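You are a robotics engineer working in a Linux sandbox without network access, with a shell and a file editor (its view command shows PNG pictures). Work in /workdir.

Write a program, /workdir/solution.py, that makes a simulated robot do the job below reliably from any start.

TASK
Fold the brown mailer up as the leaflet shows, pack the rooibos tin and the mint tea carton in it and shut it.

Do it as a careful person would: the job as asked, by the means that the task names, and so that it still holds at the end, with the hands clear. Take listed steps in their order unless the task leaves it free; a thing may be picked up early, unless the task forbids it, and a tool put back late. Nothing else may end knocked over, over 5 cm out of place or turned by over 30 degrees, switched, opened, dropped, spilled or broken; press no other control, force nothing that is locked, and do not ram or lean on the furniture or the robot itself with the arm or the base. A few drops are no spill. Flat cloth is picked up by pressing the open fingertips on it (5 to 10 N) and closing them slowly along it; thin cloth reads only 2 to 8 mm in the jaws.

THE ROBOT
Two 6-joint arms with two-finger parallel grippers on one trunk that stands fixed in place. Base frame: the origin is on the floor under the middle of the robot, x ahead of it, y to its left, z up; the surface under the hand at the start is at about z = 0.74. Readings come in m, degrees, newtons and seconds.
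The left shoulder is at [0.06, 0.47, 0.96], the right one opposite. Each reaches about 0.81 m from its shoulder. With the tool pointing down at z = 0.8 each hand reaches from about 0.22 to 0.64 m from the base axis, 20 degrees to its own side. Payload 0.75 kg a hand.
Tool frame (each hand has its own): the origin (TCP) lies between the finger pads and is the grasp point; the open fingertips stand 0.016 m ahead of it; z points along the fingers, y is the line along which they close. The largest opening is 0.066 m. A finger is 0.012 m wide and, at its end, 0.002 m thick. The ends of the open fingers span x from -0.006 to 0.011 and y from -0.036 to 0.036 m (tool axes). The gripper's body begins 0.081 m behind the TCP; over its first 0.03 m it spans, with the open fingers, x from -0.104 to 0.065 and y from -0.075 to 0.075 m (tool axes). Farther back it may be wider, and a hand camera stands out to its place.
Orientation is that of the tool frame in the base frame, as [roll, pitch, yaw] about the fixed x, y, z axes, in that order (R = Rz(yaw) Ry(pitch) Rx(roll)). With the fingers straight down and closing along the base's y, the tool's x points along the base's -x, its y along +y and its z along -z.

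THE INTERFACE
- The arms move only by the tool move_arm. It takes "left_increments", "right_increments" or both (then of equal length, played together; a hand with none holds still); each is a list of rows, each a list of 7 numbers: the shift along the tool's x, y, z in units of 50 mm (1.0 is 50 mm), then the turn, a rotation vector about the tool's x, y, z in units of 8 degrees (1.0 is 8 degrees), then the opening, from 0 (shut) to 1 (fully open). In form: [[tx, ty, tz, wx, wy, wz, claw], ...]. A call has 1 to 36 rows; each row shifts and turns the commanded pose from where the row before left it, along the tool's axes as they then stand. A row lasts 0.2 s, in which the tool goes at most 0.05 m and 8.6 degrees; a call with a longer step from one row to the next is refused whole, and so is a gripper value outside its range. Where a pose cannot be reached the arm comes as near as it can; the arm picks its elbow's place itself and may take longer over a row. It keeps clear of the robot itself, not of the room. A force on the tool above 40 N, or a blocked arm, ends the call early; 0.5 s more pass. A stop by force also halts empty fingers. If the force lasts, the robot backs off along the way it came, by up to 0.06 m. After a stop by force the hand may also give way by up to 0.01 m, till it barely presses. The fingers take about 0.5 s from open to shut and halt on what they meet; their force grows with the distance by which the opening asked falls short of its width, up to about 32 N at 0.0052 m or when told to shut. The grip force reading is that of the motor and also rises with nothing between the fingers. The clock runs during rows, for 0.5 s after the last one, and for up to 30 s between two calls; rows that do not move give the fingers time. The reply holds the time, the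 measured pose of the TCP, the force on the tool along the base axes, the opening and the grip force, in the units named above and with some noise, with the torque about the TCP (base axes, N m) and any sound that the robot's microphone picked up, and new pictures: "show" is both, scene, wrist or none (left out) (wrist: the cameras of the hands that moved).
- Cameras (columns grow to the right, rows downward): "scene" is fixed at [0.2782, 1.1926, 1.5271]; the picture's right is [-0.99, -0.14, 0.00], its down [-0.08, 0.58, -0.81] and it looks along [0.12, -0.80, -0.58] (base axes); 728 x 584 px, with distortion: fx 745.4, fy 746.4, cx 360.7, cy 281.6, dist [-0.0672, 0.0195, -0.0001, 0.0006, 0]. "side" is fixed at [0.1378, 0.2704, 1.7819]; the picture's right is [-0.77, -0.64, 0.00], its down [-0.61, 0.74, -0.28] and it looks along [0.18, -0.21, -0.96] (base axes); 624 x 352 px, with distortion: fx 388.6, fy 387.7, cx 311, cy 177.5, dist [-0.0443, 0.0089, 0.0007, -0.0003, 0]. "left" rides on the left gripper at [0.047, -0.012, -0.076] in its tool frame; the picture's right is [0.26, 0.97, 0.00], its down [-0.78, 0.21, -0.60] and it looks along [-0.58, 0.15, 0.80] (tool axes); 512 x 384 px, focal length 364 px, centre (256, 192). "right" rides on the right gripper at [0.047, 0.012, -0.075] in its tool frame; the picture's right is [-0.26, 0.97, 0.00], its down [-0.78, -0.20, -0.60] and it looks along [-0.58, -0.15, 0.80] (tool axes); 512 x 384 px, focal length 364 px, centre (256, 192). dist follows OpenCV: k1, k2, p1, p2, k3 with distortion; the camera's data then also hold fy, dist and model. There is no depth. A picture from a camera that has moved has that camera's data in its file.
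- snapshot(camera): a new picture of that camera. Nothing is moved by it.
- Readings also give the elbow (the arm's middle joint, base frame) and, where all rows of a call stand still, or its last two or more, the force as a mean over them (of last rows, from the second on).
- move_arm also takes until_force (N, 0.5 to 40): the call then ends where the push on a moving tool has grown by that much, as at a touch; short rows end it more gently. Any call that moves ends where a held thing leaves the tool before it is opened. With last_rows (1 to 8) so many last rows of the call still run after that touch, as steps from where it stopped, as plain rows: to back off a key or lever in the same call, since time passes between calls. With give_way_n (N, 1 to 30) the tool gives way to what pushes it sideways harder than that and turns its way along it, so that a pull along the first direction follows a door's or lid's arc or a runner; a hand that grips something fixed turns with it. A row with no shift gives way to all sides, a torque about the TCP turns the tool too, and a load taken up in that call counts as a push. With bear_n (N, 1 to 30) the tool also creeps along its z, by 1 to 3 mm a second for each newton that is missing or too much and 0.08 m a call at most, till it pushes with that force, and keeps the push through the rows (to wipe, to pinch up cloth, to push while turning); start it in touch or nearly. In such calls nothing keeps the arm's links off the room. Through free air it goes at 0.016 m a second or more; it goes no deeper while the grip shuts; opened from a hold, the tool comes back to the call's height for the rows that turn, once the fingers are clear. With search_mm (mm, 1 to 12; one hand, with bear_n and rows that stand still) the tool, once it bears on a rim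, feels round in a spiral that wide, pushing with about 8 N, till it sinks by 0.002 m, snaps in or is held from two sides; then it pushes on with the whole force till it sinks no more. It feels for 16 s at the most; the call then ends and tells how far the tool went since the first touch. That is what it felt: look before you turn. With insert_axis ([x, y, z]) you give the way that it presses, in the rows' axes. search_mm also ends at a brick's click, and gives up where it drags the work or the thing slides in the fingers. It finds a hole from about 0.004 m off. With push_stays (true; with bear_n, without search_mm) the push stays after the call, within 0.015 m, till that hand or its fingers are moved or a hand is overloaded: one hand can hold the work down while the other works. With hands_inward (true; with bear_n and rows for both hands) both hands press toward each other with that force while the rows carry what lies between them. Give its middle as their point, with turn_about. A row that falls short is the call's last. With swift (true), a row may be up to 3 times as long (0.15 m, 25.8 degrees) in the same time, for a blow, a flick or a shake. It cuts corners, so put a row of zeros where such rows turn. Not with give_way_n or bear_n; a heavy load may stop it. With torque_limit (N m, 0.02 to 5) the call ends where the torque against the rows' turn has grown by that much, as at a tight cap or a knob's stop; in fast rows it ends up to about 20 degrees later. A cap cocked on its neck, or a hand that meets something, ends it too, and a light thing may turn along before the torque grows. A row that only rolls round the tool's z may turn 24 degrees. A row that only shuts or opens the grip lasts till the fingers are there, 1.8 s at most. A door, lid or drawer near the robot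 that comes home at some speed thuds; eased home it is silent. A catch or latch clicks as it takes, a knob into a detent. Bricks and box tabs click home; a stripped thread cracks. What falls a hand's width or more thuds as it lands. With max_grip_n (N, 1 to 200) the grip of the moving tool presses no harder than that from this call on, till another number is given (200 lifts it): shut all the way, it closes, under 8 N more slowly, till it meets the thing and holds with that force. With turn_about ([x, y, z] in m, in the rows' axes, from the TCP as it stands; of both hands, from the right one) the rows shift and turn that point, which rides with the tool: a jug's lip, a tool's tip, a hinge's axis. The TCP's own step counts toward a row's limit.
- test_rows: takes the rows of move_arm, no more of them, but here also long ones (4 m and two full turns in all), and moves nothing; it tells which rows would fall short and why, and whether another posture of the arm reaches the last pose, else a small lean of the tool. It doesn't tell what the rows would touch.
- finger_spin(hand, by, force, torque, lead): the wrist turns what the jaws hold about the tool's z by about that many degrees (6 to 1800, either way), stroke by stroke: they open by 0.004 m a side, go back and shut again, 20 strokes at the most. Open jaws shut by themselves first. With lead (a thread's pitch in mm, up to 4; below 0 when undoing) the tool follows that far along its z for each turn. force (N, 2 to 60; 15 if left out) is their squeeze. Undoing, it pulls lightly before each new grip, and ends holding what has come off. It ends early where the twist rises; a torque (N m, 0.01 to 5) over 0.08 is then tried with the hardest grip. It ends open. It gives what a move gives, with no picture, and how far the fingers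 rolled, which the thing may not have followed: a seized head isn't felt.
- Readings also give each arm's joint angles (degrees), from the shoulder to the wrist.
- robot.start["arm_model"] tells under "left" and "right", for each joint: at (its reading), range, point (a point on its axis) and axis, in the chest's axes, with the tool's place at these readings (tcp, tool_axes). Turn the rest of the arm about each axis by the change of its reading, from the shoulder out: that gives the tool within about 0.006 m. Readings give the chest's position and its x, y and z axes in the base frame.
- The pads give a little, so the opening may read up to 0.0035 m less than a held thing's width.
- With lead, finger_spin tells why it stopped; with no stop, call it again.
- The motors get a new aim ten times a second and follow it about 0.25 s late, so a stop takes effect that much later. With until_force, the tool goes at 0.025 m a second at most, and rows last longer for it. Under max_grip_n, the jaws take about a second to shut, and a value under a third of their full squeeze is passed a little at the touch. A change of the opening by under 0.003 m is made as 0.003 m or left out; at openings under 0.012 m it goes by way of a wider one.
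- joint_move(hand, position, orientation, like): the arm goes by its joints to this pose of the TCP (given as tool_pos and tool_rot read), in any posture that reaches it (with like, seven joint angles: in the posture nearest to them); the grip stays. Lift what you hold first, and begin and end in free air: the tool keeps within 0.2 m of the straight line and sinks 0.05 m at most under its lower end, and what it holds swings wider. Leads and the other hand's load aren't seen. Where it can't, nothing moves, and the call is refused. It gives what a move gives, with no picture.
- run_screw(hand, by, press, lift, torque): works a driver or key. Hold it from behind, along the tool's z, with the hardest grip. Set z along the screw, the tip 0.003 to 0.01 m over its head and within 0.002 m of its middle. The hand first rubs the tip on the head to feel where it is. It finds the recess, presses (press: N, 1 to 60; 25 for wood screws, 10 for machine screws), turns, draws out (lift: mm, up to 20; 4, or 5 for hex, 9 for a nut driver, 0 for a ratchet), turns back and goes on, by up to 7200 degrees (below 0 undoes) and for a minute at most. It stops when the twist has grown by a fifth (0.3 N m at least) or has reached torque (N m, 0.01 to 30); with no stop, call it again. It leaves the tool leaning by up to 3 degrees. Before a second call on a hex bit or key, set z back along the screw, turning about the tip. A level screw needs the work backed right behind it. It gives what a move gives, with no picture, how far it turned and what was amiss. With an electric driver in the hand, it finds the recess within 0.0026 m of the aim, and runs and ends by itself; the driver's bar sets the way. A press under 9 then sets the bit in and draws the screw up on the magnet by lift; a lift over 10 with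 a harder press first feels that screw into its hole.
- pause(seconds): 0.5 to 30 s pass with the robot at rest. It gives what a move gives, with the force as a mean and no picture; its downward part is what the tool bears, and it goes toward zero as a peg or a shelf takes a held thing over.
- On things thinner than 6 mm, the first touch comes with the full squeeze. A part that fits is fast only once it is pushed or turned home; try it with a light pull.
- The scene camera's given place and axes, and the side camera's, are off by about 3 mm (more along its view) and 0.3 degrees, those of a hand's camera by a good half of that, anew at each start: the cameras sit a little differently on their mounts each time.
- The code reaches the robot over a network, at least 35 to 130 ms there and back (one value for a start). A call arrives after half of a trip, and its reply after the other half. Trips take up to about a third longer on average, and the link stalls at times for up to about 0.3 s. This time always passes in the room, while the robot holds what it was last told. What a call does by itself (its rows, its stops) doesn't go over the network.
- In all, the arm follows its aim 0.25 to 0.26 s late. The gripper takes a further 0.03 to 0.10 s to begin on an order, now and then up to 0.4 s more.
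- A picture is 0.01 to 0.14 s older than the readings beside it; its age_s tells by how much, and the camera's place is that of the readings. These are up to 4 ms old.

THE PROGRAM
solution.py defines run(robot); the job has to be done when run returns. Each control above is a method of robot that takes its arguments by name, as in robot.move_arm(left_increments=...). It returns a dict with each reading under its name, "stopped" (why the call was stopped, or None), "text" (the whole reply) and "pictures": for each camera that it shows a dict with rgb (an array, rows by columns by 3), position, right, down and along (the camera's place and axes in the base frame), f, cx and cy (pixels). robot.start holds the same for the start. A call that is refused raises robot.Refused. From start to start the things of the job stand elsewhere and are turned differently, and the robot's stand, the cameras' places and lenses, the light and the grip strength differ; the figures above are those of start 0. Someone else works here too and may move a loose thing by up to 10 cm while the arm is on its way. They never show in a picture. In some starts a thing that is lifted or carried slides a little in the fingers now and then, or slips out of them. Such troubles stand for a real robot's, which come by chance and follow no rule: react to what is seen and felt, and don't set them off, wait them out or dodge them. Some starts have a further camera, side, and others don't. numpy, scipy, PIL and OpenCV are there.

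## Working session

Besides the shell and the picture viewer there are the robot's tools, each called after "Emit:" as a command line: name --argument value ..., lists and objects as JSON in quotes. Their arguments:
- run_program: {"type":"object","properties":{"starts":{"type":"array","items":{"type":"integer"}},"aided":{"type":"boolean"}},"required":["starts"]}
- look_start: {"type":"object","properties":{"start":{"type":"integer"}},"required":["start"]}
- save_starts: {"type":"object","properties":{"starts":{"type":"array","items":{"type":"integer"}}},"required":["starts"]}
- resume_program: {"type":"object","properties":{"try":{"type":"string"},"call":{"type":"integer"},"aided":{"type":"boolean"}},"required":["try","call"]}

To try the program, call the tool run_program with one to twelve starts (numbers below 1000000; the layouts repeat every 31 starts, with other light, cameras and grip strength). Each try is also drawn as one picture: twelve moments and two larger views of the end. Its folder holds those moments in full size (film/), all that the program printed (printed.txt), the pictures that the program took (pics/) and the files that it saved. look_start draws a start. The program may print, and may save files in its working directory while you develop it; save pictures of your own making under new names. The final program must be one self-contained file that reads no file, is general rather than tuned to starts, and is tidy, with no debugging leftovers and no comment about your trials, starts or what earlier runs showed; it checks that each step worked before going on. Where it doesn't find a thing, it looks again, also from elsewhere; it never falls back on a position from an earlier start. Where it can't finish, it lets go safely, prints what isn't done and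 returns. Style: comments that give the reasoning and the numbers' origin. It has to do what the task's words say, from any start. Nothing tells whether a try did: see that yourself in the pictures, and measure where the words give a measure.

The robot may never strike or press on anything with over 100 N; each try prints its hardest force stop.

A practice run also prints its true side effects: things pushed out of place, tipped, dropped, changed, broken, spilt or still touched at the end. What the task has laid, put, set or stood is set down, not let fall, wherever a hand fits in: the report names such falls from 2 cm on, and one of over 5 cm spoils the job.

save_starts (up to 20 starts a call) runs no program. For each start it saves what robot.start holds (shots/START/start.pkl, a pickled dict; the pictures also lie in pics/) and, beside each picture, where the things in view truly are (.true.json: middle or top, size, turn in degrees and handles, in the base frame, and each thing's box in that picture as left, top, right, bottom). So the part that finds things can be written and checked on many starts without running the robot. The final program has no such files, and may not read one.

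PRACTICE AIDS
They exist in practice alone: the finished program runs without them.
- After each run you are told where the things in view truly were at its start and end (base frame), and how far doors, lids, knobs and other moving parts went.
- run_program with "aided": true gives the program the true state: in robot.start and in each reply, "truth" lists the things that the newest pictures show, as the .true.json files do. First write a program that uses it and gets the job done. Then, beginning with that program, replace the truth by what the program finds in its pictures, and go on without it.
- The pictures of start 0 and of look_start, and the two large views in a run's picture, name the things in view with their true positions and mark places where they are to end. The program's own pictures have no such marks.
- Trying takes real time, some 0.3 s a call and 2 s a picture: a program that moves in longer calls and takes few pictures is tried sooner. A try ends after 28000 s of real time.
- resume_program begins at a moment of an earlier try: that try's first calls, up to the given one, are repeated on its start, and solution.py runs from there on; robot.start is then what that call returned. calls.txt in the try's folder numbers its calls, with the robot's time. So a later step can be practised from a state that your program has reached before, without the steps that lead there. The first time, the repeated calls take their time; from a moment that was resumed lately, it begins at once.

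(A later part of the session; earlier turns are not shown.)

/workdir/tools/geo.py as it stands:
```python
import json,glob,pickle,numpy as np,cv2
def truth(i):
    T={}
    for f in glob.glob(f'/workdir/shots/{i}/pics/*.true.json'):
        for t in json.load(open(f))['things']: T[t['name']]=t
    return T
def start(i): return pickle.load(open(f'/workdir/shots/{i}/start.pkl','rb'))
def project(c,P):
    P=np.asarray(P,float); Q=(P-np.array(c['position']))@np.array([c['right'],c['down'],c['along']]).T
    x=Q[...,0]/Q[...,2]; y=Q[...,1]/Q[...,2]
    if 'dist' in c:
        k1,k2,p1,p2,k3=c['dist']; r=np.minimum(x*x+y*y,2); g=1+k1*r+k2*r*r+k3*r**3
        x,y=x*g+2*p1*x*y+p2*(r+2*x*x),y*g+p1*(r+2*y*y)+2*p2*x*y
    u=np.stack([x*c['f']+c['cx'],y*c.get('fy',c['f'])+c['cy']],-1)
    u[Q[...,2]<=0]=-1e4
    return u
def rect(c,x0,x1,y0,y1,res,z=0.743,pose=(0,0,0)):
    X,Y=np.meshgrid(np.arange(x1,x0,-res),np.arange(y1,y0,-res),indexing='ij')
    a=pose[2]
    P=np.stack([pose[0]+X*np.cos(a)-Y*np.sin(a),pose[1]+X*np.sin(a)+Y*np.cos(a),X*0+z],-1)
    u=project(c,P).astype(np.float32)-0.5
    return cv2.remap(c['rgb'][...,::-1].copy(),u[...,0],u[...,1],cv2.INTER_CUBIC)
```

```bash
cd /workdir && cat src/4_sight.py
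```

```text
# ---------------------------------------------------------------------------------------------------
# Sight
# ---------------------------------------------------------------------------------------------------

# Length and width of the two things to pack, and their common height, measured in pictures of them.
GOODS = {'rooibos tin': (0.080, 0.050), 'mint tea carton': (0.086, 0.046)}
GOODS_HEIGHT = 0.018
# The hand cameras' places on the tools, from the robot's description.
MOUNTS = {side: pose([0.0471, -0.0124 * sign(side), -0.0752],
                     frame([-0.5768, 0.1528 * sign(side), 0.8025], x=np.array([0.256 * sign(side), 0.9667, 0])))
          for side in SIDES}
# Three edges of the open +y finger that its camera sees, and three points that bound the finger's root.
FINGER_EDGES = np.array([[(-1.7, 33, 16.4), (7.8, 33, 16.4)], [(-1.7, 33, 16.4), (-18.2, 37.5, -30)],
                         [(7.8, 36.3, 16.4), (17.4, 55.6, -30)]]) / 1e3
FINGER_ROOT = np.array([(23, 38, -55), (-27, 40, -55), (23, 66, -55)]) / 1e3
# Maps of the table have cells of 5 mm and cover all that the arms can reach.
CELL, MAP_CORNER = 0.005, np.array([-0.15, -0.75])
MAP = np.stack(np.meshgrid(np.arange(220), np.arange(300), indexing='ij'), -1) * CELL + MAP_CORNER


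def cells(points):
    return tuple(np.clip(np.round((points[:, :2] - MAP_CORNER) / CELL), 0, np.subtract(MAP.shape[:2], 1)).astype(int).T)


def lens(picture, points):
    """Pixels (as array indices) of points given in the camera's own frame."""
    z = np.maximum(points[..., 2], 1e-3)
    x, y = points[..., 0] / z, points[..., 1] / z
    if 'dist' in picture:
        k1, k2, p1, p2, k3 = picture['dist']
        r = np.minimum(x * x + y * y, 2)
        gain = 1 + k1 * r + k2 * r ** 2 + k3 * r ** 3
        x, y = (x * gain + 2 * p1 * x * y + p2 * (r + 2 * x * x), y * gain + p1 * (r + 2 * y * y) + 2 * p2 * x * y)
    return np.stack([x * picture['f'] + picture['cx'], y * picture.get('fy', picture['f']) + picture['cy']], -1) - 0.5


def sample(image, pixels):
    return map_coordinates(image, [pixels[..., 1], pixels[..., 0]], order=1, cval=np.nan)


def paint(image, corners):
    cv2.fillPoly(image, [np.int32(corners * 8)], 1, cv2.LINE_8, 3)


def paint_blank(image, T, scale=1.0):
    """Draw the flat blank on a map of the table."""
    for outline in OUTLINES.values():
        paint(image, (apply(T, outline * scale)[:, :2] - MAP_CORNER)[:, ::-1] / CELL)


def goods_corners(name):
    length, width = GOODS[name]
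    return (np.array(list(np.ndindex(2, 2, 2))) - [0.5, 0.5, 0]) * [length, width, GOODS_HEIGHT]


def patches(mask):
    """The convex hulls of a mask's patches, the largest last."""
    mask = cv2.morphologyEx(np.uint8(mask), cv2.MORPH_CLOSE, np.ones((5, 5), np.uint8))
    outlines = sorted(cv2.findContours(mask, cv2.RETR_EXTERNAL, cv2.CHAIN_APPROX_SIMPLE)[0], key=cv2.contourArea)
    return [np.float32(cv2.convexHull(outline)) for outline in outlines if cv2.contourArea(outline) > 15]


def normals_of(tangents):
    return np.c_[tangents[:, 1], -tangents[:, 0]] / (np.linalg.norm(tangents, axis=1)[:, None] + 1e-12)


def table_tint(colours):
    """The table's colour and brightness in a picture.

    Whatever the cast, it is the least red of the colours that fill 3 % of the picture. (From the hands'
    starting height the carton, which is greener still, fills half of that at most.)
    """
    counts, steps, _ = np.histogram2d(*colours[:, :2].T, 100, [(-0.5, 0.5)] * 2)
    share = cv2.boxFilter(counts, -1, (7, 7), normalize=False) / len(colours)
    tint = steps[np.argwhere(share >= min(0.03, share.max()))[0]]
    for _ in range(4):  # from the fringe of that colour to its middle
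        tint = np.median(colours[(abs(colours[:, :2] - tint[:2]) < 0.07).all(1)], 0)
    return tint


class View:
    """A picture, the readings it was taken at, and what each of its pixels shows.

    Colours are log(red / green) and log(blue / green) less those of the green table, which takes out
    both shade and the camera's cast. The card then lies near (0.3, -0.17), the tin near (0.8, -0.05),
    the carton near (-0.35, -0.37) and their pale labels near (0.16, 0.05). Light is log(green) less the table's.
    """

    def __init__(self, name, picture, tints, q=None, width=None):
        self.name, self.picture, self.q, self.width = name, picture, q, width
        logs = np.log(cv2.GaussianBlur(picture['rgb'].astype(np.float32), (0, 0), 0.7) + 4)
        ratios = logs[..., ::2] - logs[..., 1:2]
        colours = np.dstack([cv2.GaussianBlur(ratios, (0, 0), 1.0), logs[..., 1]])
        white = logs[..., 1] > np.log(245)  # clipped, and so without a true colour
        if name not in tints:
            tints[name] = table_tint(colours[~white])
        (r, b, self.light), self.red = (colours - tints[name]).transpose(2, 0, 1), ratios[..., 0]
        self.card = (r > 0.19) & (r < 0.6) & (b < -0.08) & (b > -0.6) & (self.light > np.log(0.23))
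        self.table = (abs(r) < 0.085) & (abs(b) < 0.07) & (self.light > np.log(0.3)) & ~white
        self.goods = {'rooibos tin': (r > 0.4) & (b > -0.22 * r), 'mint tea carton': (r < -0.12) & (b < -0.13)}
        self.pale = ((abs(r - 0.17) < 0.09) & (abs(b - 0.06) < 0.1) & (self.light > np.log(0.85))) | white
        self.fingers = self.find_fingers()
        self.votes = np.float32(self.card * 1.0 - self.table) * ~self.fingers
        self.small = cv2.resize(self.votes, None, fx=1 / 4, fy=1 / 4, interpolation=cv2.INTER_AREA)

    def find_fingers(self):
        """Where a hand camera's own fingers are, with a margin of 8 pixels."""
        mask = np.zeros(self.light.shape, np.uint8)
        if self.name in SIDES:
            finger = np.vstack([FINGER_EDGES.reshape(-1, 3), FINGER_ROOT]) - (OPEN - self.width) / 2 * Y
            for k in (1, -1):
                hull = cv2.convexHull(np.int32(lens(self.picture, apply(inv(MOUNTS[self.name]), finger * [1, k, 1]))))
                cv2.fillPoly(mask, [hull], 1)
                cv2.polylines(mask, [hull], True, 1, 16)
        return mask > 0

    def find_edges(self, pixels, normals, reach):
        """How far along each normal an evenly lit face of card ends, and whether it does within reach."""
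        d = np.arange(-reach - 4, reach + 2.1, 0.5)
        line = pixels[:, None] + d[None, :, None] * normals[:, None]
        aside = 1.5 * normals_of(normals)[:, None]
        light, red, card = ((sample(image, line - aside) + sample(image, line) + sample(image, line + aside)) / 3
                            for image in (self.light, self.red, np.float32(self.card)))
        i = np.arange(8, len(d) - 4)
        even = np.exp(-((light[:, i - 8] - light[:, i - 4]) / 0.12) ** 2)
        contrast = abs(light[:, i - 2] - light[:, i + 2]) + 2 * np.maximum(red[:, i - 2] - red[:, i + 2], 0)
        strength = np.nan_to_num(contrast * card[:, i - 6] * even)
        slope = np.nan_to_num(np.hypot(light[:, i - 1] - light[:, i + 1], red[:, i - 1] - red[:, i + 1]))
        peak = np.zeros(slope.shape, bool)
        peak[:, 1:-1] = (slope[:, 1:-1] >= slope[:, :-2]) & (slope[:, 1:-1] > slope[:, 2:])
        row = np.arange(len(pixels))
        best = (np.minimum(strength, 0.4) * peak * np.exp(-0.5 * (d[i] / reach) ** 2)).argmax(1)
        found = peak[row, best] & (strength[row, best] > 0.09)
        best = np.clip(best, 1, len(i) - 2)
        a, b, c = (slope[row, best + k] for k in (-1, 0, 1))
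        return d[i][best] + 0.25 * np.clip((a - c) / (a - 2 * b + c - 1e-9), -2, 2), found


class World:
    """A Kalman filter over the arms' joint offsets, the cameras' mounts, and the mailer's pose and hinges.

    The hands lie some degrees from where they are read. Nearly all of that is a constant offset of each
    joint, which views of the blank from a few postures fix to within a millimetre at the fingertips.
    """
    OFFSETS = {'left': slice(0, 6), 'right': slice(12, 18)}
    CAMERAS = {'left': slice(6, 12), 'right': slice(18, 24), 'scene': slice(24, 30), 'side': slice(30, 36)}
    MAILER, ANGLES, SIZE = slice(36, 39), slice(39, 55), 55

    def __init__(self, start):
        self.chain = {side: Chain(start['arm_model'][side], start['chest position']) for side in SIDES}
        # The first doubts are the errors that the robot's description gives.
        arm = [*np.radians([1.5, 1.5, 1.5, 3, 3, 3]), 0.0012, 0.0012, 0.002, 0.003, 0.003, 0.003]
        fixed = [0.003, 0.003, 0.006, 0.006, 0.006, 0.006]
        self.x = np.zeros(self.SIZE)
        self.P = np.diag(np.square(arm * 2 + fixed * 2 + [0.1, 0.1, 0.5] + [1e-4] * len(HINGES)))
        # Maps of where bare table has been seen, and of where either that or the flat blank has.
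        self.bare, self.clear = np.zeros((2, *MAP.shape[:2]), bool)

    def mailer(self, x=None):
        x, y, yaw = (self.x if x is None else x)[self.MAILER]
        return on_table(x, y, np.degrees(yaw))

    def panels(self, x=None):
        x = self.x if x is None else x
        mailer = self.mailer(x)
        return {name: mailer @ T for name, T in fold(x[self.ANGLES]).items()}

    def slot(self, hinge):
        return self.ANGLES.start + HINGES.index(hinge)

    def angle(self, hinge):
        return np.degrees(self.x[self.slot(hinge)])

    def reset(self, i, value, doubt):
        self.P[i, :] = self.P[:, i] = 0
        self.x[i], self.P[i, i] = value, doubt ** 2

    def expect(self, angles, doubt=5):
        for hinge, angle in angles.items():
            self.reset(self.slot(hinge), np.radians(angle), np.radians(doubt))

    def expect_mailer(self, T, doubt):
        """Set the mailer's pose; it turns by about 7 radians for each metre that it is shifted by mishap."""
        values = *T[:2, 3], np.arctan2(T[1, 0], T[0, 0])
        for i, value, scale in zip(range(self.MAILER.start, self.MAILER.stop), values, (1, 1, 7)):
            self.reset(i, value, doubt * scale)

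    def camera(self, view, x=None):
        x = self.x if x is None else x
        if view.name in SIDES:
            T = self.chain[view.name].fk(view.q + x[self.OFFSETS[view.name]]) @ MOUNTS[view.name]
        else:
            T = pose(view.picture['position'], frame(view.picture['along'], x=np.array(view.picture['right'])))
        return nudged(T, x[self.CAMERAS[view.name]])

    # Coarse fit: the model's silhouette against the pixels of card and of table, at a quarter of the size.

    def silhouettes(self, views, x):
        panels = self.panels(x)
        for view in views:
            mask, to_camera = np.zeros(view.small.shape, np.uint8), inv(self.camera(view, x))
            for name, T in panels.items():
                points = apply(to_camera @ T, OUTLINES[name])
                if points[:, 2].max() > 0.02:
                    points[:, 2] = np.maximum(points[:, 2], 0.02)
                    paint(mask, (lens(view.picture, points) + 0.5) / 4 - 0.5)
            yield view, mask

    def over_clear_table(self, view, x):
        f, cx, cy = (view.picture[key] / 4 for key in ('f', 'cx', 'cy'))
        from_map = [(0, CELL, MAP_CORNER[0]), (CELL, 0, MAP_CORNER[1]), (0, 0, TABLE), (0, 0, 1)]
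        to_view = [(f, 0, cx - 0.5), (0, f, cy - 0.5), (0, 0, 1)] @ inv(self.camera(view, x))[:3] @ from_map
        inner = cv2.erode(np.uint8(self.clear), np.ones((5, 5), np.uint8))
        return cv2.warpPerspective(inner, to_view, view.small.shape[::-1], flags=cv2.INTER_NEAREST) > 0

    def cover(self, views, x):
        return sum((mask * view.small).sum() for view, mask in self.silhouettes(views, x))

    def mismatch(self, views, x):
        """The share of the model that lies on bare table, plus that of a band round it that shows card.

        The floor and wooden things are as brown as card, so the band counts only over the clear table.
        """
        counts = np.zeros(4)
        for view, mask in self.silhouettes(views, x):
            core = cv2.erode(mask, np.ones((3, 3), np.uint8)) > 0
            band = cv2.dilate(mask, np.ones((11, 11), np.uint8)) > cv2.dilate(mask, np.ones((3, 3), np.uint8))
            band &= self.over_clear_table(view, x)
            counts += [(view.small[core] < -0.5).sum(), (view.small[core] > 0.5).sum(),
                       (view.small[band] > 0.5).sum(), (view.small[band] < -0.5).sum()]
        if counts[1] < 100:
            return 1.0
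        return counts[0] / counts[:2].sum() + counts[2] / max(counts[2:].sum(), 1)

    def search(self, views, x, rounds=8, n=100):
        """Cross-entropy search for the best cover, along those doubts that move the outline visibly."""
        root = np.linalg.cholesky(self.P + 1e-14 * np.eye(self.SIZE))
        J = np.vstack([self.jacobian(view, x, *self.edges(view, x, hide=False)) for view in views]) @ root
        if not len(J):
            return x
        _, pixels, directions = np.linalg.svd(J / np.sqrt(len(J)), full_matrices=False)
        basis = root @ directions[:max(1, (pixels > 1.5).sum())].T
        score = lambda y: self.cover(views, x + basis @ y) - 8 * y @ y
        rng, mean, spread = np.random.default_rng(0), np.zeros(basis.shape[1]), 1.5 * np.eye(basis.shape[1])
        best = mean
        for _ in range(rounds):
            top = np.array(sorted(rng.multivariate_normal(mean, spread, n), key=score)[-n // 8:])
            move = top.mean(0) - mean
            spread = 0.35 * spread + 0.65 * np.atleast_2d(np.cov(top.T, bias=True)) + 0.3 * np.outer(move, move)
            mean = mean + move
            best = max(best, top[-1], mean, key=score)
        return x + basis @ best

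    def scan(self, views, x, hinges):
        """Try each hinge over its whole range; it leaves its expected angle only for a clearly better cover."""
        x = x.copy()
        for hinge in hinges:
            i = self.slot(hinge)

            def score(angle):
                x[i] = angle
                return self.cover(views, x) - 25 * min(abs(angle - self.x[i]) / np.radians(15), 1)
            x[i] = max([self.x[i], *np.radians(np.arange(-40 * ('ear' in hinge), 121, 4))], key=score)
        return x

    # Fine fit: the model's edges against the edges in the pictures.

    def edges(self, view, x, hide=True):
        """The edge points that the view should show: place, panel, pixel and outward normal in the picture."""
        camera, panels = self.camera(view, x), self.panels(x)
        to_camera, eye = inv(camera), camera[:3, 3]
        owner, hinge = EDGES[:, :2].T.astype(int)
        poses = np.array(list(panels.values()))[owner]
        points, along, out = (np.einsum('nij,nj->ni', poses[:, :3, :3], EDGES[:, i:i + 3]) for i in (2, 5, 8))
        points += poses[:, :3, 3]
        facing = (poses[:, :3, 2] * (eye - points)).sum(1) / np.linalg.norm(eye - points, axis=1)
        points += poses[:, :3, 2] * (np.sign(facing) * THICK / 2)[:, None]
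        local = apply(to_camera, points)
        pixels = lens(view.picture, local)
        # A face seen at under 10 degrees is too thin, and a crease shows only from 35 degrees on.
        shown = ((local[:, 2] > 0.03) & (pixels > 4).all(1) & (pixels < np.subtract(view.light.shape[::-1], 5)).all(1)
                 & (abs(facing) > 0.17) & ((hinge < 0) | (abs(x[self.ANGLES][hinge]) > 0.6)))
        shown[shown] &= ~view.fingers[tuple(pixels[shown, ::-1].astype(int).T)]
        if hide:
            shown[shown] &= first_hit(panels, eye, points[shown], owner[shown]) > 1 - 0.0015 / local[shown, 2]
        points, pixels = points[shown], pixels[shown]
        along, out = (lens(view.picture, apply(to_camera, points + 1e-4 * v[shown])) - pixels for v in (along, out))
        normals = normals_of(along)
        return points, owner[shown], pixels, normals * np.sign((out * normals).sum(1))[:, None]

    def jacobian(self, view, x, points, owner, pixels, normals):
        """By how many pixels each edge point moves along its normal for a change of each unknown."""
        camera, J = self.camera(view, x), np.zeros((len(points), self.SIZE))
        local = apply(inv(camera), points)
        gain = np.stack([((lens(view.picture, local + 1e-6 * e) - pixels) * normals).sum(1) / 1e-6
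                         for e in np.eye(3)], 1) @ camera[:3, :3].T
        about = lambda axis, point: (np.cross(axis, points - point) * gain).sum(1)
        J[:, self.CAMERAS[view.name]] = -np.column_stack(
            [gain @ camera[:3, :3], *(about(axis, camera[:3, 3]) for axis in camera[:3, :3].T)])
        if view.name in SIDES:
            _, joints, axes = self.chain[view.name].place(view.q + x[self.OFFSETS[view.name]])
            J[:, self.OFFSETS[view.name]] = -np.column_stack(list(map(about, axes, joints)))
        J[:, self.MAILER] = np.c_[gain[:, :2], about(Z, self.mailer(x)[:3, 3])]
        panels = self.panels(x)
        for i, hinge in enumerate(HINGES):
            T, (_, point, axis, _) = panels[hinge], PANELS[hinge]
            J[:, self.slot(hinge)] = about(T[:3, :3] @ axis, apply(T, point)) * CARRIES[owner, i]
        return J

    def refine(self, views, start, prior):
        """Iterated robust Kalman update. Returns how many edge points fit, the state and its covariance.

        Each picture gets a pose error of its own (0.4 mm, 0.07 degrees), so that none is trusted too far.
        """
        n, extra = self.SIZE, np.zeros(6 * len(views))
        z, z0 = np.r_[start, extra], np.r_[prior, extra]
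        known = np.diag(np.r_[np.zeros(n), np.tile([0.0004] * 3 + [0.0012] * 3, len(views)) ** -2.0])
        known[:n, :n] = np.linalg.inv(self.P)
        for reach in (12, 7, 4, 3):
            rows, errors = [], []
            for i, view in enumerate(views):
                points, owner, pixels, normals = self.edges(view, z[:n])
                J = np.zeros((len(points), len(z)))
                J[:, :n] = self.jacobian(view, z[:n], points, owner, pixels, normals)
                J[:, n + 6 * i:n + 6 * i + 6] = J[:, self.CAMERAS[view.name]]
                error, found = view.find_edges(pixels + normals * (J[:, n:] @ z[n:])[:, None], normals, reach)
                rows.append(J[found])
                errors.append(error[found])
            J, error, change, scale = np.vstack(rows), np.concatenate(errors), np.zeros(len(z)), reach / 3.5
            for _ in range(10):
                weight = (1 + ((error - J @ change) / scale) ** 2) ** -2 / max(scale, 1.2) ** 2
                information = known + J.T @ (J * weight[:, None])
                change = np.linalg.solve(information, J.T @ (weight * error) - known @ (z - z0))
            z += change
        return (abs(error - J @ change) < 1.3).sum(), z[:n], np.linalg.inv(information)[:n, :n]

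    def look(self, views, hinges=(), rounds=8, guesses=()):
        """Fit the state to the views, if it can be made to match them.

        The hinges named may be anywhere. Each guess is another set of angles that they are likely to have.
        """
        starts, fits = [self.scan(views, self.x, hinges)], []
        starts.append(self.scan(views, self.search(views, starts[0], rounds), hinges))
        for guess in guesses:
            starts.append(starts[1].copy())
            starts[-1][[self.slot(hinge) for hinge in guess]] = np.radians(list(guess.values()))
        for start in starts:
            prior = self.x.copy()
            for hinge in hinges:
                prior[self.slot(hinge)] = start[self.slot(hinge)]
            count, x, P = self.refine(views, start, prior)
            fits.append((count * (1 - 3 * self.mismatch(views, x)), x, P))
        merit, x, P = max(fits, key=lambda fit: fit[0])
        good = bool(merit > 20 and self.mismatch(views, x) < 0.1)
        if good:
            self.x, self.P = x, P
        return good

    def fit_mount(self, view):
        """The fingers' edges are fixed to the tool, so they show how its camera sits on it."""
        lines = FINGER_EDGES - (OPEN - view.width) / 2 * Y
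        lines = np.concatenate([lines, lines * [1, -1, 1]])
        along = np.repeat(lines[:, 1] - lines[:, 0], 8, 0)
        points = np.repeat(lines[:, 0], 8, 0) + np.tile(np.linspace(0.15, 0.8, 8), 6)[:, None] * along
        inside = np.repeat([[0.001, 0.041, -0.005], [0.001, -0.041, -0.005]], 24, 0)
        project = lambda mount, p: lens(view.picture, apply(inv(nudged(MOUNTS[view.name], mount)), p))
        i, grey, change = self.CAMERAS[view.name], np.exp(view.light), np.zeros(self.SIZE)
        for reach in (14, 5):
            mount = (self.x + change)[i]
            pixels = project(mount, points)
            normals = normals_of(project(mount, points + 1e-3 * along) - pixels)
            normals *= np.sign(((pixels - project(mount, inside)) * normals).sum(1))[:, None]
            d = np.arange(-reach, reach, 0.25)
            grey_at = lambda k: sample(grey, pixels[:, None] + (d + k)[None, :, None] * normals[:, None])
            rise = np.nan_to_num(grey_at(0.7) - grey_at(-0.7)) * (grey_at(-3) < 0.7)  # the fingers are dark
            found = rise.max(1) > 0.06
            J = np.zeros((found.sum(), self.SIZE))
            J[:, i] = np.stack([((project(mount + 1e-6 * e, points) - pixels) * normals).sum(1) / 1e-6
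                                for e in np.eye(6)], 1)[found]
            error, weight = d[rise.argmax(1)][found] + J @ change, np.ones(len(J))
            for _ in range(6):
                P = np.linalg.inv(np.linalg.inv(self.P) + J.T @ (J * weight[:, None]) / 4)
                change = P @ (J.T @ (weight * error)) / 4
                weight = (1 + ((error - J @ change) / 1.5) ** 2) ** -2
        self.x, self.P = self.x + change, P

    # Searches over the whole table.

    def plan(self, view, image):
        """An image of the view's size, laid out as a map of the table."""
        local = apply(inv(self.camera(view)), np.dstack([MAP, np.full(MAP.shape[:2], TABLE + THICK / 2)]))
        pixels = np.float32(np.where(local[..., 2:] > 0.03, lens(view.picture, local), -9))
        return cv2.remap(np.float32(image), pixels[..., 0], pixels[..., 1], cv2.INTER_LINEAR)

    def map_table(self, views):
        blank = np.zeros(MAP.shape[:2], np.uint8)
        paint_blank(blank, self.mailer())
        for view in views:
            self.bare |= self.plan(view, view.table) > 0.5
        self.clear = cv2.morphologyEx(blank | self.bare, cv2.MORPH_CLOSE, np.ones((5, 5), np.uint8)) > 0

    def find_blank(self, views):
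        """Match the flat blank's outline, with a rim of table 30 mm wide, at every place and turn."""
        seen, matches = np.float32(sum(self.plan(view, view.votes) for view in views).clip(-1, 1)), []
        for yaw in range(-90, 91, 3):
            shape = np.zeros((131, 131), np.uint8)
            paint_blank(shape, on_table(*MAP[65, 65], yaw))
            template = np.float32(2.0 * shape - cv2.dilate(shape, np.ones((13, 13), np.uint8)))
            _, match, _, (j, i) = cv2.minMaxLoc(cv2.matchTemplate(seen, template, cv2.TM_CCORR))
            matches.append((match, *MAP[i + 65, j + 65], yaw))
        self.expect_mailer(on_table(*max(matches)[1:]), 0.012)

    def find_goods(self, view, name, floor=TABLE):
        """The best fit of a thing lying at that height to patches of its colour: (overlap, pose).

        The colour shows as a rim round a pale label, and glare may wash parts of it out. So all sets of the
        largest patches are tried, each with the label that it partly encloses. A perfect overlap is 1.
        """
        camera, (height, width) = self.camera(view), view.light.shape
        border = np.float32([(0, 0), (width - 1, 0), (width - 1, height - 1), (0, height - 1)])
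        rims, labels = patches(view.goods[name])[-4:], patches(view.pale)
        lying = lambda v: pose([v[0] / 1e3, v[1] / 1e3, floor], turn(Z, v[2]))
        best, to_camera, corners = (0.0, None), inv(camera), goods_corners(name)
        for group in (group for n in range(1, 5) for group in combinations(rims, n)):
            hull = cv2.convexHull(np.vstack(group))
            enclosed = [part for part in labels if cv2.intersectConvexConvex(part, hull)[0] > cv2.contourArea(part) / 4]
            hull = cv2.convexHull(np.vstack([hull, *enclosed]))

            def misfit(v):
                outline = cv2.convexHull(np.float32(lens(view.picture, apply(to_camera @ lying(v), corners))))
                both = cv2.intersectConvexConvex(outline, hull)[0]
                return -both / (cv2.intersectConvexConvex(outline, border)[0] + cv2.contourArea(hull) - both)
            centre = (hull[:, 0].mean(0) - [view.picture['cx'], view.picture['cy']]) / view.picture['f']
            ray = camera[:3, :3] @ [*centre, 1]
            place = camera[:3, 3] + ray * (floor + GOODS_HEIGHT / 2 - camera[2, 3]) / ray[2]
            if cv2.contourArea(hull) < 40 or ray[2] > -0.1 or not (0.1 < place[0] < 0.75 and abs(place[1]) < 0.7):
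                continue
            for guess in sorted(([*place[:2] * 1e3, yaw] for yaw in range(0, 180, 15)), key=misfit)[:2]:
                simplex = np.vstack([guess, guess + np.diag([10, 10, 12])])
                fit = minimize(misfit, guess, method='Nelder-Mead', options={'initial_simplex': simplex, 'xatol': 0.2})
                best = max(best, (-fit.fun, lying(fit.x)), key=lambda b: b[0])
        return best
```

```bash
cd /workdir && cat tools/proof.py && python3 tools/proof.py 110 && cat runs/110_start180/printed.txt && ls runs/110_start180/pics | tail -40 && cat runs/110_start174/printed.txt
```

```text
"""python3 tools/proof.py RUNPREFIX: per try, the last look into the tray and the last hand picture."""
import sys, glob, json, os
import numpy as np
from PIL import Image, ImageDraw
runs = sorted(glob.glob(f'runs/{sys.argv[1]}_start*'))
W, H = 256, 192
sheet = Image.new('RGB', (W * 6, H * ((len(runs) + 2) // 3)))
for i, d in enumerate(runs):
    best = None
    for j in sorted(glob.glob(d + '/pics/*_left.json') + glob.glob(d + '/pics/*_right.json')):
        c = json.load(open(j)); c = c.get('camera', c)
        p = c.get('position')
        if p and abs(p[1]) < 0.1 and 0.93 < p[2] < 1.03 and int(os.path.basename(j)[:3]) > 150:
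            best = j
    last = sorted(glob.glob(d + '/pics/*_left.png'))[-1]
    for k, f in enumerate((best and best[:-5] + '.png', last)):
        if f:
            im = Image.open(f).convert('RGB').resize((W, H))
            ImageDraw.Draw(im).text((3, 3), d[-3:] + ' ' + os.path.basename(f)[:-4], fill='yellow')
            sheet.paste(im, ((i % 3) * 2 * W + k * W, (i // 3) * H))
sheet.save('tmp/v.png')
not done, with all that follows it: shut the lid (it has not held after five tries)
351_right.json
351_right.png
352_scene.json
352_scene.png
357_left.json
357_left.png
358_right.json
358_right.png
359_scene.json
359_scene.png
372_left.json
372_left.png
373_right.json
373_right.png
374_scene.json
374_scene.png
378_left.json
378_left.png
379_right.json
379_right.png
380_scene.json
380_scene.png
384_left.json
384_left.png
385_right.json
385_right.png
386_scene.json
386_scene.png
390_left.json
390_left.png
391_right.json
391_right.png
392_scene.json
392_scene.png
396_left.json
396_left.png
397_right.json
397_right.png
398_scene.json
398_scene.png
trouble: the tabs have not clicked
done: the mailer is folded, packed and shut
```

View /workdir/tmp/v.png

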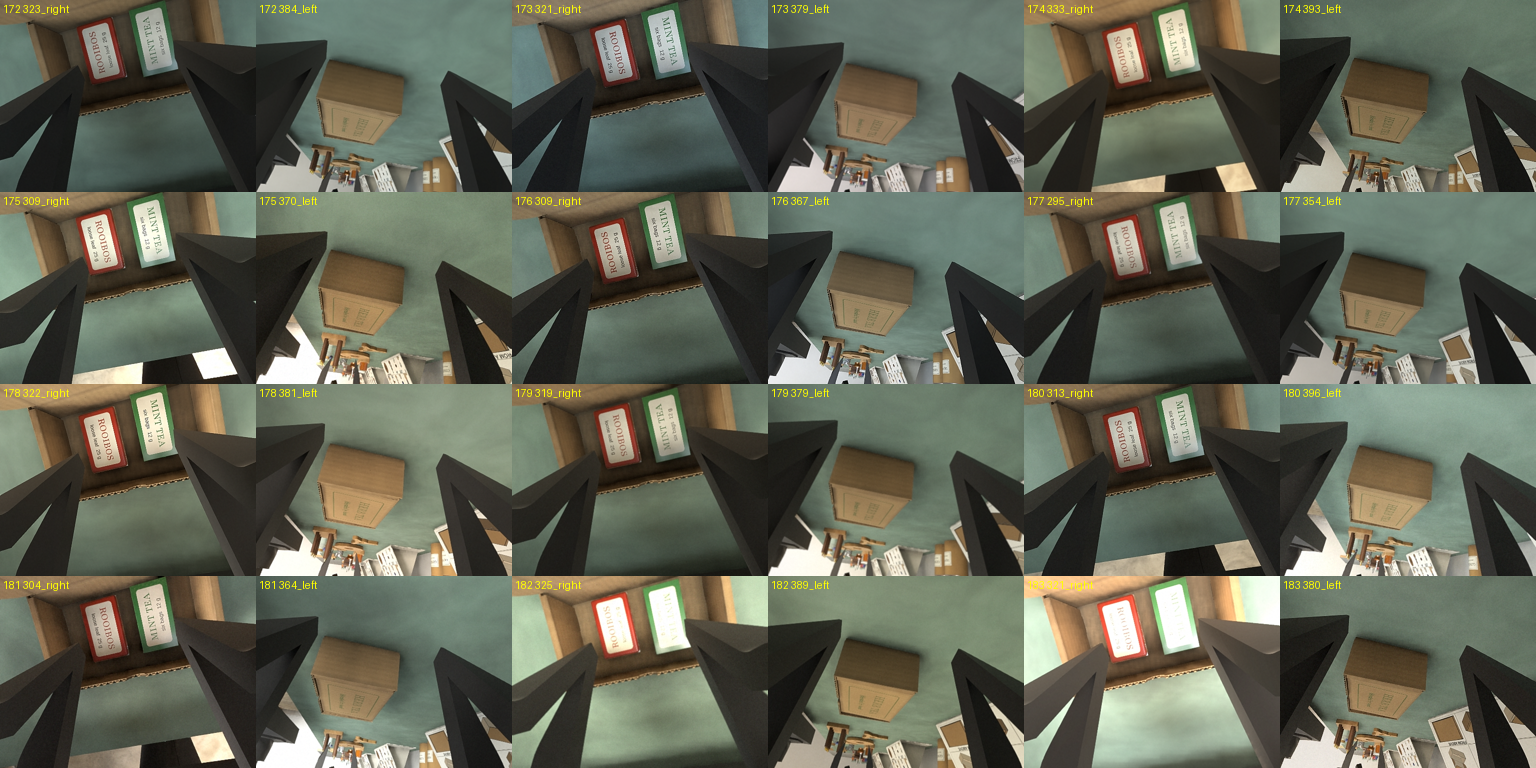

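```bash
cd /workdir && cat dev/hook.py && cat tools/build.py && cat tools/env2.py && cat tools/lk.py && cat runs/110_start180/calls.txt | tail -60
```

```text
# ===== development hook =====
import sys, pickle, inspect, traceback, time, base64, zlib
DEV=dict(n=0,log=[],last={},what='')
_TRUE={'front wall':'front','back wall':'back','lid':'lid','lid flap':'tuck','tuck flap':'tuck'}
for _s in SIDES: _TRUE.update({f'{_s} front ear':_s+' front ear',f'{_s} back ear':_s+' back ear',f'{_s} lid wing':_s+' wing',f'{_s} outer wall':_s+' outer',f'{_s} wall top':_s+' top',f'{_s} inner wall':_s+' inner'})
def _short(h): return h.replace('left ','L').replace('right ','R').replace('ront ','').replace('ack ','')
def _tag(): return [f.function for f in inspect.stack(0)[2:9] if f.function not in ('run','_run','attempt','<lambda>','<module>','<genexpr>','<listcomp>','call','_call','_one','snap','_attempt','_look') and not f.function.startswith('_')][:2]
def _truth(r):
    T={t['name']:t for t in r.get('truth',[])}; m=T.get('brown mailer')
    return (None if m is None else (m['centre'][0]*1e3,m['centre'][1]*1e3,m['yaw']+90,m['tilt'])),{_TRUE[k[13:]]:t['now'] for k,t in T.items() if k[13:] in _TRUE and 'now' in t},T
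def _changes(r):
    m,A,T=_truth(r); out=''; L=DEV['last']
    for n in GOODS:
        if n in T:
            p=(T[n]['centre'][0]*1e3,T[n]['centre'][1]*1e3,T[n]['centre'][2]*1e3-749,T[n]['yaw'])
            if n not in L or max(abs(np.subtract(p,L[n])))>3: out+=f' {n[:4]}(%.0f %.0f %.0f %.0f)'%p; L[n]=p
    if m and ('m' not in L or max(abs(np.subtract(m,L['m'])))>1.6): out+=' box(%.0f %.0f %.0f)'%m[:3]+(f' TILT{m[3]:.0f}' if m[3]>1 else ''); L['m']=m
    for h,a in A.items():
        if abs(a-L.get(h,0))>2: out+=f' {_short(h)}={a:.0f}'; L[h]=a
    return out
_call0=Bot.call
def _one(s,control,tag,kw):
    r=_call0(s,control,**kw); DEV['n']+=1
    if control!='snapshot':
        for h in s.hands: h.read(r)
    lean=dict(r); lean['pictures']={k:{a:b for a,b in p.items() if a!='rgb'} for k,p in r.get('pictures',{}).items()}
    DEV['log'].append(dict(n=DEV['n'],tag=tag,r=lean,control=control,x=s.world.x.copy(),kw={k:v for k,v in kw.items() if 'incr' not in k})); return r
def _call(s,control,**kw):
    tag='<'.join(_tag()); rows={k:v for k,v in kw.items() if 'incr' in k}; spy=[k for f,k in SPY.items() if f in tag]
    n=len(next(iter(rows.values()))) if rows else 1; k=spy[0] if spy and rows else 36; heard=''
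    for i in range(0,n,k):
        r=_one(s,control,tag,{**kw,**{a:v[i:i+k] for a,v in rows.items()},**({'show':'both'} if spy and rows else {})}); heard+=r.get('heard','')+' '; line=''
        for h in s.hands:
            if h.side+'_increments' in rows:
                e=h.now[:3,3]-h.from_base(h.true_pose(h.q))[:3,3]; line+=f' {h.side[0]} '+' '.join('%.0f'%v for v in h.now[:3,3]*1e3)+(' e '+' '.join('%.0f'%v for v in e*1e3) if .003<abs(e).max() and n<36 and i+k>=n else '')+f' w{h.width*1e3:.1f}'
            F=r.get(h.side+'_contact_force',[0])
            if np.linalg.norm(F)>(22 if spy else 29): line+=f' {h.side[0].upper()}F(%.0f %.0f %.0f)'%tuple(F)
        odd={a:v for a,v in r.items() if not a.startswith(('left_','right_','chest')) and a not in ('clock','text','pictures','truth','stopped','taken','stops so far') and 'allow a turn' not in a}
        c=_changes(r)
        if line or c or odd: print(f"#{DEV['n']} {tag}{line}"+(' |'+c if c else '')+(f' ODD {odd}'[:230] if odd else ''))
        if r.get('stopped'):
            if i: r['stopped']=re.sub(r'row (\d+)',lambda m:f'row {int(m.group(1))+i}',r['stopped'])
            break
    r['heard']=heard; return r
Bot.call=_call
_wlook=World.look
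def _look(s,views,hinges=(),rounds=8,guesses=()):
    before=(s.x.copy(),s.P.copy()); t=time.process_time(); ok=_wlook(s,views,hinges,rounds,guesses); m,A={},{}
    for l in DEV['log'][-len(views):]: a,b,_=_truth(l['r']); m=a or m; A.update(b)
    p=s.x[s.MAILER]*[1e3,1e3,57.3]
    if ok and 'survey' in _tag() and s.mismatch(views,s.x)<.03 and len(DEV['log'])<21: pass
    else: print(f"  look {'ok' if ok else 'FAILED'} {'+'.join(v.name[:2] for v in views)} mis {s.mismatch(views,s.x):.2f} {time.process_time()-t:.0f}s box(%.0f %.0f %.0f)"%tuple(p)+(' err(%.0f %.0f %.0f)'%tuple(p-m[:3]) if m else ''),*[f'{_short(h)}={s.angle(h):.0f}'+(f'/{A[h]:.0f}' if h in A else '') for h in HINGES if h in hinges or abs(s.angle(h)-A.get(h,s.angle(h)))>5])
    if DEV['log']: DEV['log'][-1].setdefault('looks',[]).append(dict(clear=np.packbits(s.clear),before=before,after=s.x.copy(),hinges=list(hinges),rounds=rounds,guesses=guesses,ok=ok,views=[(v.name,v.q,v.width,v.n) for v in views],tints=dict(DEV['bot'].tints)))
    return ok
World.look=_look
_view0=Bot.view
def _view(s,name,picture): v=_view0(s,name,picture); v.n=DEV['n']; return v
Bot.view=_view
_HAND=('commanded','q','force','way','opening')
def _state(b): return dict(n=DEV['n'],what=DEV['what'],x=b.world.x.copy(),P=b.world.P.copy(),maps=(b.world.bare,b.world.clear),bot={k:v for k,v in b.__dict__.items() if k not in ('robot','world','hands','left','right','views','things')},hands=[{k:getattr(h,k) for k in _HAND} for h in b.hands],things=[{k:(v.side if k=='hand' and v else v) for k,v in t.__dict__.items() if k!='bot'} for t in b.things])
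_attempt0=attempt
def attempt(bot,step,expected):
    print(f"== {DEV['what']} from #{DEV['n']} t={max([l['r'].get('clock',0) for l in DEV['log'][-6:]]+[0]):.0f}")
    if DEV['log']: DEV['log'][-1]['state']=zlib.compress(pickle.dumps(_state(bot)))
    _attempt0(bot,step,expected); sys.stdout.flush()
_stages0=stages
def stages(bot):
    DEV['bot']=bot; skip=None
    if STATE:
        S=pickle.loads(zlib.decompress(base64.b64decode(STATE))); DEV['n']=S['n']; skip=S['what']; bot.world.x,bot.world.P=S['x'],S['P']; bot.__dict__.update(S['bot']); bot.world.bare,bot.world.clear=S.get('maps') or (S['bot']['bare'],S['bot']['clear'])
        for h,d in zip(bot.hands,S['hands']): h.__dict__.update(d)
        for t,d in zip(bot.things,S['things']): t.__dict__.update(d); t.hand=d['hand'] and bot.hands[SIDES.index(d['hand'])]
    for stage in _stages0(bot):
        if skip and stage[0]!=skip: continue
        skip=None; DEV['what']=stage[0]
        if UNTIL and UNTIL in stage[0]:
            if DEV['log']: DEV['log'][-1]['state']=zlib.compress(pickle.dumps(_state(bot)))
            print(f"== stop before {stage[0]} at #{DEV['n']}"); return
        yield stage
_run0=run
def run(robot):
    old=sys.stdout; sys.stdout=open('out.txt','w'); t=time.time()
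    if STATE: robot.start.setdefault('arm_model',ARM); robot.start.setdefault('pictures',{})
    try: _run0(robot)
    except Exception as e: print('EXC',repr(e)[:200],[f'{f.name}:{f.lineno}' for f in traceback.extract_tb(e.__traceback__)][1:8])
    finally:
        print('real',time.strftime('%H:%M:%S',time.gmtime(t)),round(time.time()-t)); pickle.dump(DEV['log'],open('log.pkl','wb')); sys.stdout.close(); sys.stdout=old
# build.py [final] [resume=RUN:CALL] [spy=func:rows,...] [until=text] [extra=file]
import sys,glob,pickle,base64
A=dict((a.split('=',1)+[''])[:2] for a in sys.argv[1:])
src=''.join(open(f).read() for f in sorted(glob.glob('/workdir/src/[1-8]_*.py')))
if 'final' not in A:
    st=arm=None
    if 'resume' in A:
        run,n=A['resume'].split(':'); R=sorted(glob.glob(f'/workdir/runs/{run}*'))[0]
        st=base64.b64encode([l for l in pickle.load(open(R+'/log.pkl','rb')) if l['n']==int(n)][0]['state']).decode()
        arm=pickle.load(open(f"/workdir/shots/{int(R.split('start')[1].split('_')[0])%31}/start.pkl",'rb'))['arm_model']
    spy={k:int(v) for k,v in (x.split(':') for x in A.get('spy','').split(',') if x)}
    if 'tries' in A: src=src.replace('            for _ in range(5):\n                if not done():','            for _ in range(%s):\n                if not done():'%A['tries'])
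    if 'extra' in A: src+='\n'+open(A['extra']).read()
    src+=open('/workdir/dev/hook.py').read()+f"STATE={st!r}\nARM={arm!r}\nSPY={spy!r}\nUNTIL={A.get('until')!r}\n"
compile(src,'solution.py','exec'); open('/workdir/solution.py','w').write(src)
import sys,glob,pickle,time; sys.path.insert(0,'/workdir/tools')
for f in sorted(glob.glob('/workdir/src/[1-8]_*.py')): exec(compile(open(f).read(),f,'exec'))
from geo import truth,start
np.set_printoptions(precision=3,suppress=True,linewidth=200)
def load(run): return pickle.load(open(rundir(run)+'/log.pkl','rb'))
def mkviews(W,r,tints,names=None):
    return [View(n,p,tints,*((W.chain[n].ik(read_pose(r,n),np.radians(r[n+'_joint angles'])[Chain.JOINTS]),r[n+'_gripper_width']) if n in SIDES else ())) for n,p in r['pictures'].items() if names is None or n in names]
TRUE={'front wall':'front','back wall':'back','lid':'lid','lid flap':'tuck','tuck flap':'tuck'}
for _s in SIDES: TRUE.update({f'{_s} front ear':_s+' front ear',f'{_s} back ear':_s+' back ear',f'{_s} lid wing':_s+' wing',f'{_s} outer wall':_s+' outer',f'{_s} wall top':_s+' top',f'{_s} inner wall':_s+' inner'})
def true_angles(r): return {TRUE[t['name'][13:]]:t['now'] for t in r.get('truth',[]) if 'now' in t and t['name'][13:] in TRUE}
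def true_pose(r):
    m={t['name']:t for t in r.get('truth',[])}.get('brown mailer')
    return None if m is None else np.array([*m['centre'][:2],np.radians(m['yaw']+90)])
def overlay(W,v,zoom=1.,x=None,gamma=.8):
    im=cv2.resize((255*(v.picture['rgb'][...,::-1]/255.)**gamma).astype(np.uint8),None,fx=zoom,fy=zoom,interpolation=cv2.INTER_CUBIC)
    P,k,u,n=W.edges(v,W.x if x is None else x); e,ok=v.find_edges(u,n,3)
    for p,g in zip(u,ok&(abs(e)<1.3)): cv2.circle(im,tuple(np.int32(((p+.5)*zoom-.5)*8)),8,(0,255,0) if g else (0,0,255),-1,cv2.LINE_AA,3)
    return im
def sheet(ims,cols=3,path='/workdir/tmp/v.png'):
    h,w=ims[0].shape[:2]; ims=[cv2.resize(i,(w,h),interpolation=cv2.INTER_AREA) for i in ims]; ims+=[ims[0]*0]*(-len(ims)%cols); cv2.imwrite(path,np.vstack([np.hstack(ims[i:i+cols]) for i in range(0,len(ims),cols)]))
def rundir(run): return sorted(glob.glob(f'/workdir/runs/{run}*'))[0]
def startno(run): return int(rundir(run).split('start')[1].split('_')[0])
def picfile(run,L,n,name):
    F=sorted(glob.glob(rundir(run)+f'/pics/*_{name}.png'),key=lambda f:int(f.split('/')[-1].split('_')[0])); N=[l['n'] for l in L if name in l['r']['pictures']]
    return F[N.index(n)-len(N)] if n else F[0]
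def pic(run,L,n,name):
    p=dict([l for l in L if l['n']==n][0]['r']['pictures'][name]); p['rgb']=cv2.imread(picfile(run,L,n,name))[...,::-1].copy(); return p
def getlook(run,n,k=0,L=None):
    """world (state before), views, look record"""
    L=L or load(run); l=[l for l in L if l['n']>=n and 'looks' in l][0]; lk=l['looks'][k]
    W=World(start(startno(run)%31)); W.x,W.P=lk['before'][0].copy(),lk['before'][1].copy()
    if 'clear' in lk: W.clear=np.unpackbits(lk['clear'])[:W.clear.size].reshape(W.clear.shape)>0
    V=[View(name,pic(run,L,m,name),dict(lk['tints']),q,w) for name,q,w,m in lk['views']]
    A={}
    for e in L:
        if l['n']-len(V)<e['n']<=l['n']: A.update(true_angles(e['r']))
    lk['true']=A; lk['n']=l['n']; return W,V,lk
# lk.py RUN CALL [k] : overlay of the look's result
exec(open('/workdir/tools/env2.py').read())
W,V,lk=getlook(sys.argv[1],int(sys.argv[2]),int(sys.argv[3]) if len(sys.argv)>3 else 0)
print(lk['n'],lk['hinges'],{h:(round(W.angle(h)),round(np.degrees(lk['after'][W.slot(h)])),lk['true'].get(h)) for h in HINGES if abs(np.degrees(lk['after'][W.slot(h)])-lk['true'].get(h,999))>4 and (h in lk['true'] or h in lk['hinges'])})
sheet([overlay(W,v,1.25,lk['after']) for v in V],2)
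302 783.3 s snapshot
303 790.2 s move_arm
304 792.2 s move_arm
305 800.1 s move_arm
306 805.5 s move_arm
307 808.1 s move_arm
308 815.0 s move_arm
309 818.4 s move_arm
310 818.5 s snapshot
311 818.6 s snapshot
312 818.8 s snapshot
313 828.0 s move_arm
314 835.8 s move_arm
315 840.0 s move_arm
316 844.4 s move_arm
317 844.5 s snapshot
318 844.6 s snapshot
319 844.8 s snapshot
320 849.9 s move_arm
321 853.4 s move_arm
322 855.0 s move_arm
323 857.1 s move_arm
324 858.8 s move_arm
325 860.4 s move_arm
326 862.0 s move_arm
327 863.6 s move_arm
328 865.5 s move_arm
329 871.7 s move_arm
330 873.5 s move_arm
331 877.8 s move_arm
332 877.9 s snapshot
333 878.0 s snapshot
334 878.1 s snapshot
335 882.8 s move_arm
336 889.0 s move_arm
337 892.0 s move_arm
338 892.1 s snapshot
339 892.2 s snapshot
340 892.4 s snapshot
341 897.0 s move_arm
342 903.2 s move_arm
343 906.3 s move_arm
344 906.4 s snapshot
345 906.5 s snapshot
346 906.6 s snapshot
347 911.3 s move_arm
348 917.5 s move_arm
349 920.6 s move_arm
350 920.7 s snapshot
351 920.8 s snapshot
352 920.9 s snapshot
353 925.6 s move_arm
354 931.9 s move_arm
355 934.9 s move_arm
356 935.0 s snapshot
357 935.1 s snapshot
358 935.2 s snapshot
359 938.0 s move_arm
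360 940.0 s move_arm
361 941.9 s move_arm
```

```bash
cd /workdir && python3 tools/build.py && cat tools/t.sh tools/s.sh
```

```text
# t.sh RUNPREFIX : troubles only, with their stage
for R in /workdir/runs/$1*; do echo "## $(basename $R)"; awk '/^==/{s=$0; if(s ~ /from/){split(s,a," from"); if(a[1]==p) print "   again: " s; p=a[1]}} /^trouble|done|EXC|ODD|FAILED/{print "   [" substr(s,4,40) "] " $0}' $R/out.txt | cut -c1-${2:-190}; done
# s.sh RUNPREFIX [grep-pattern] : short summaries
for R in /workdir/runs/$1*; do echo "## $(basename $R)"; grep -E "${2:-^==|trouble|done|EXC|ODD|FAILED|real}" $R/out.txt | cut -c1-${3:-170}; done
```

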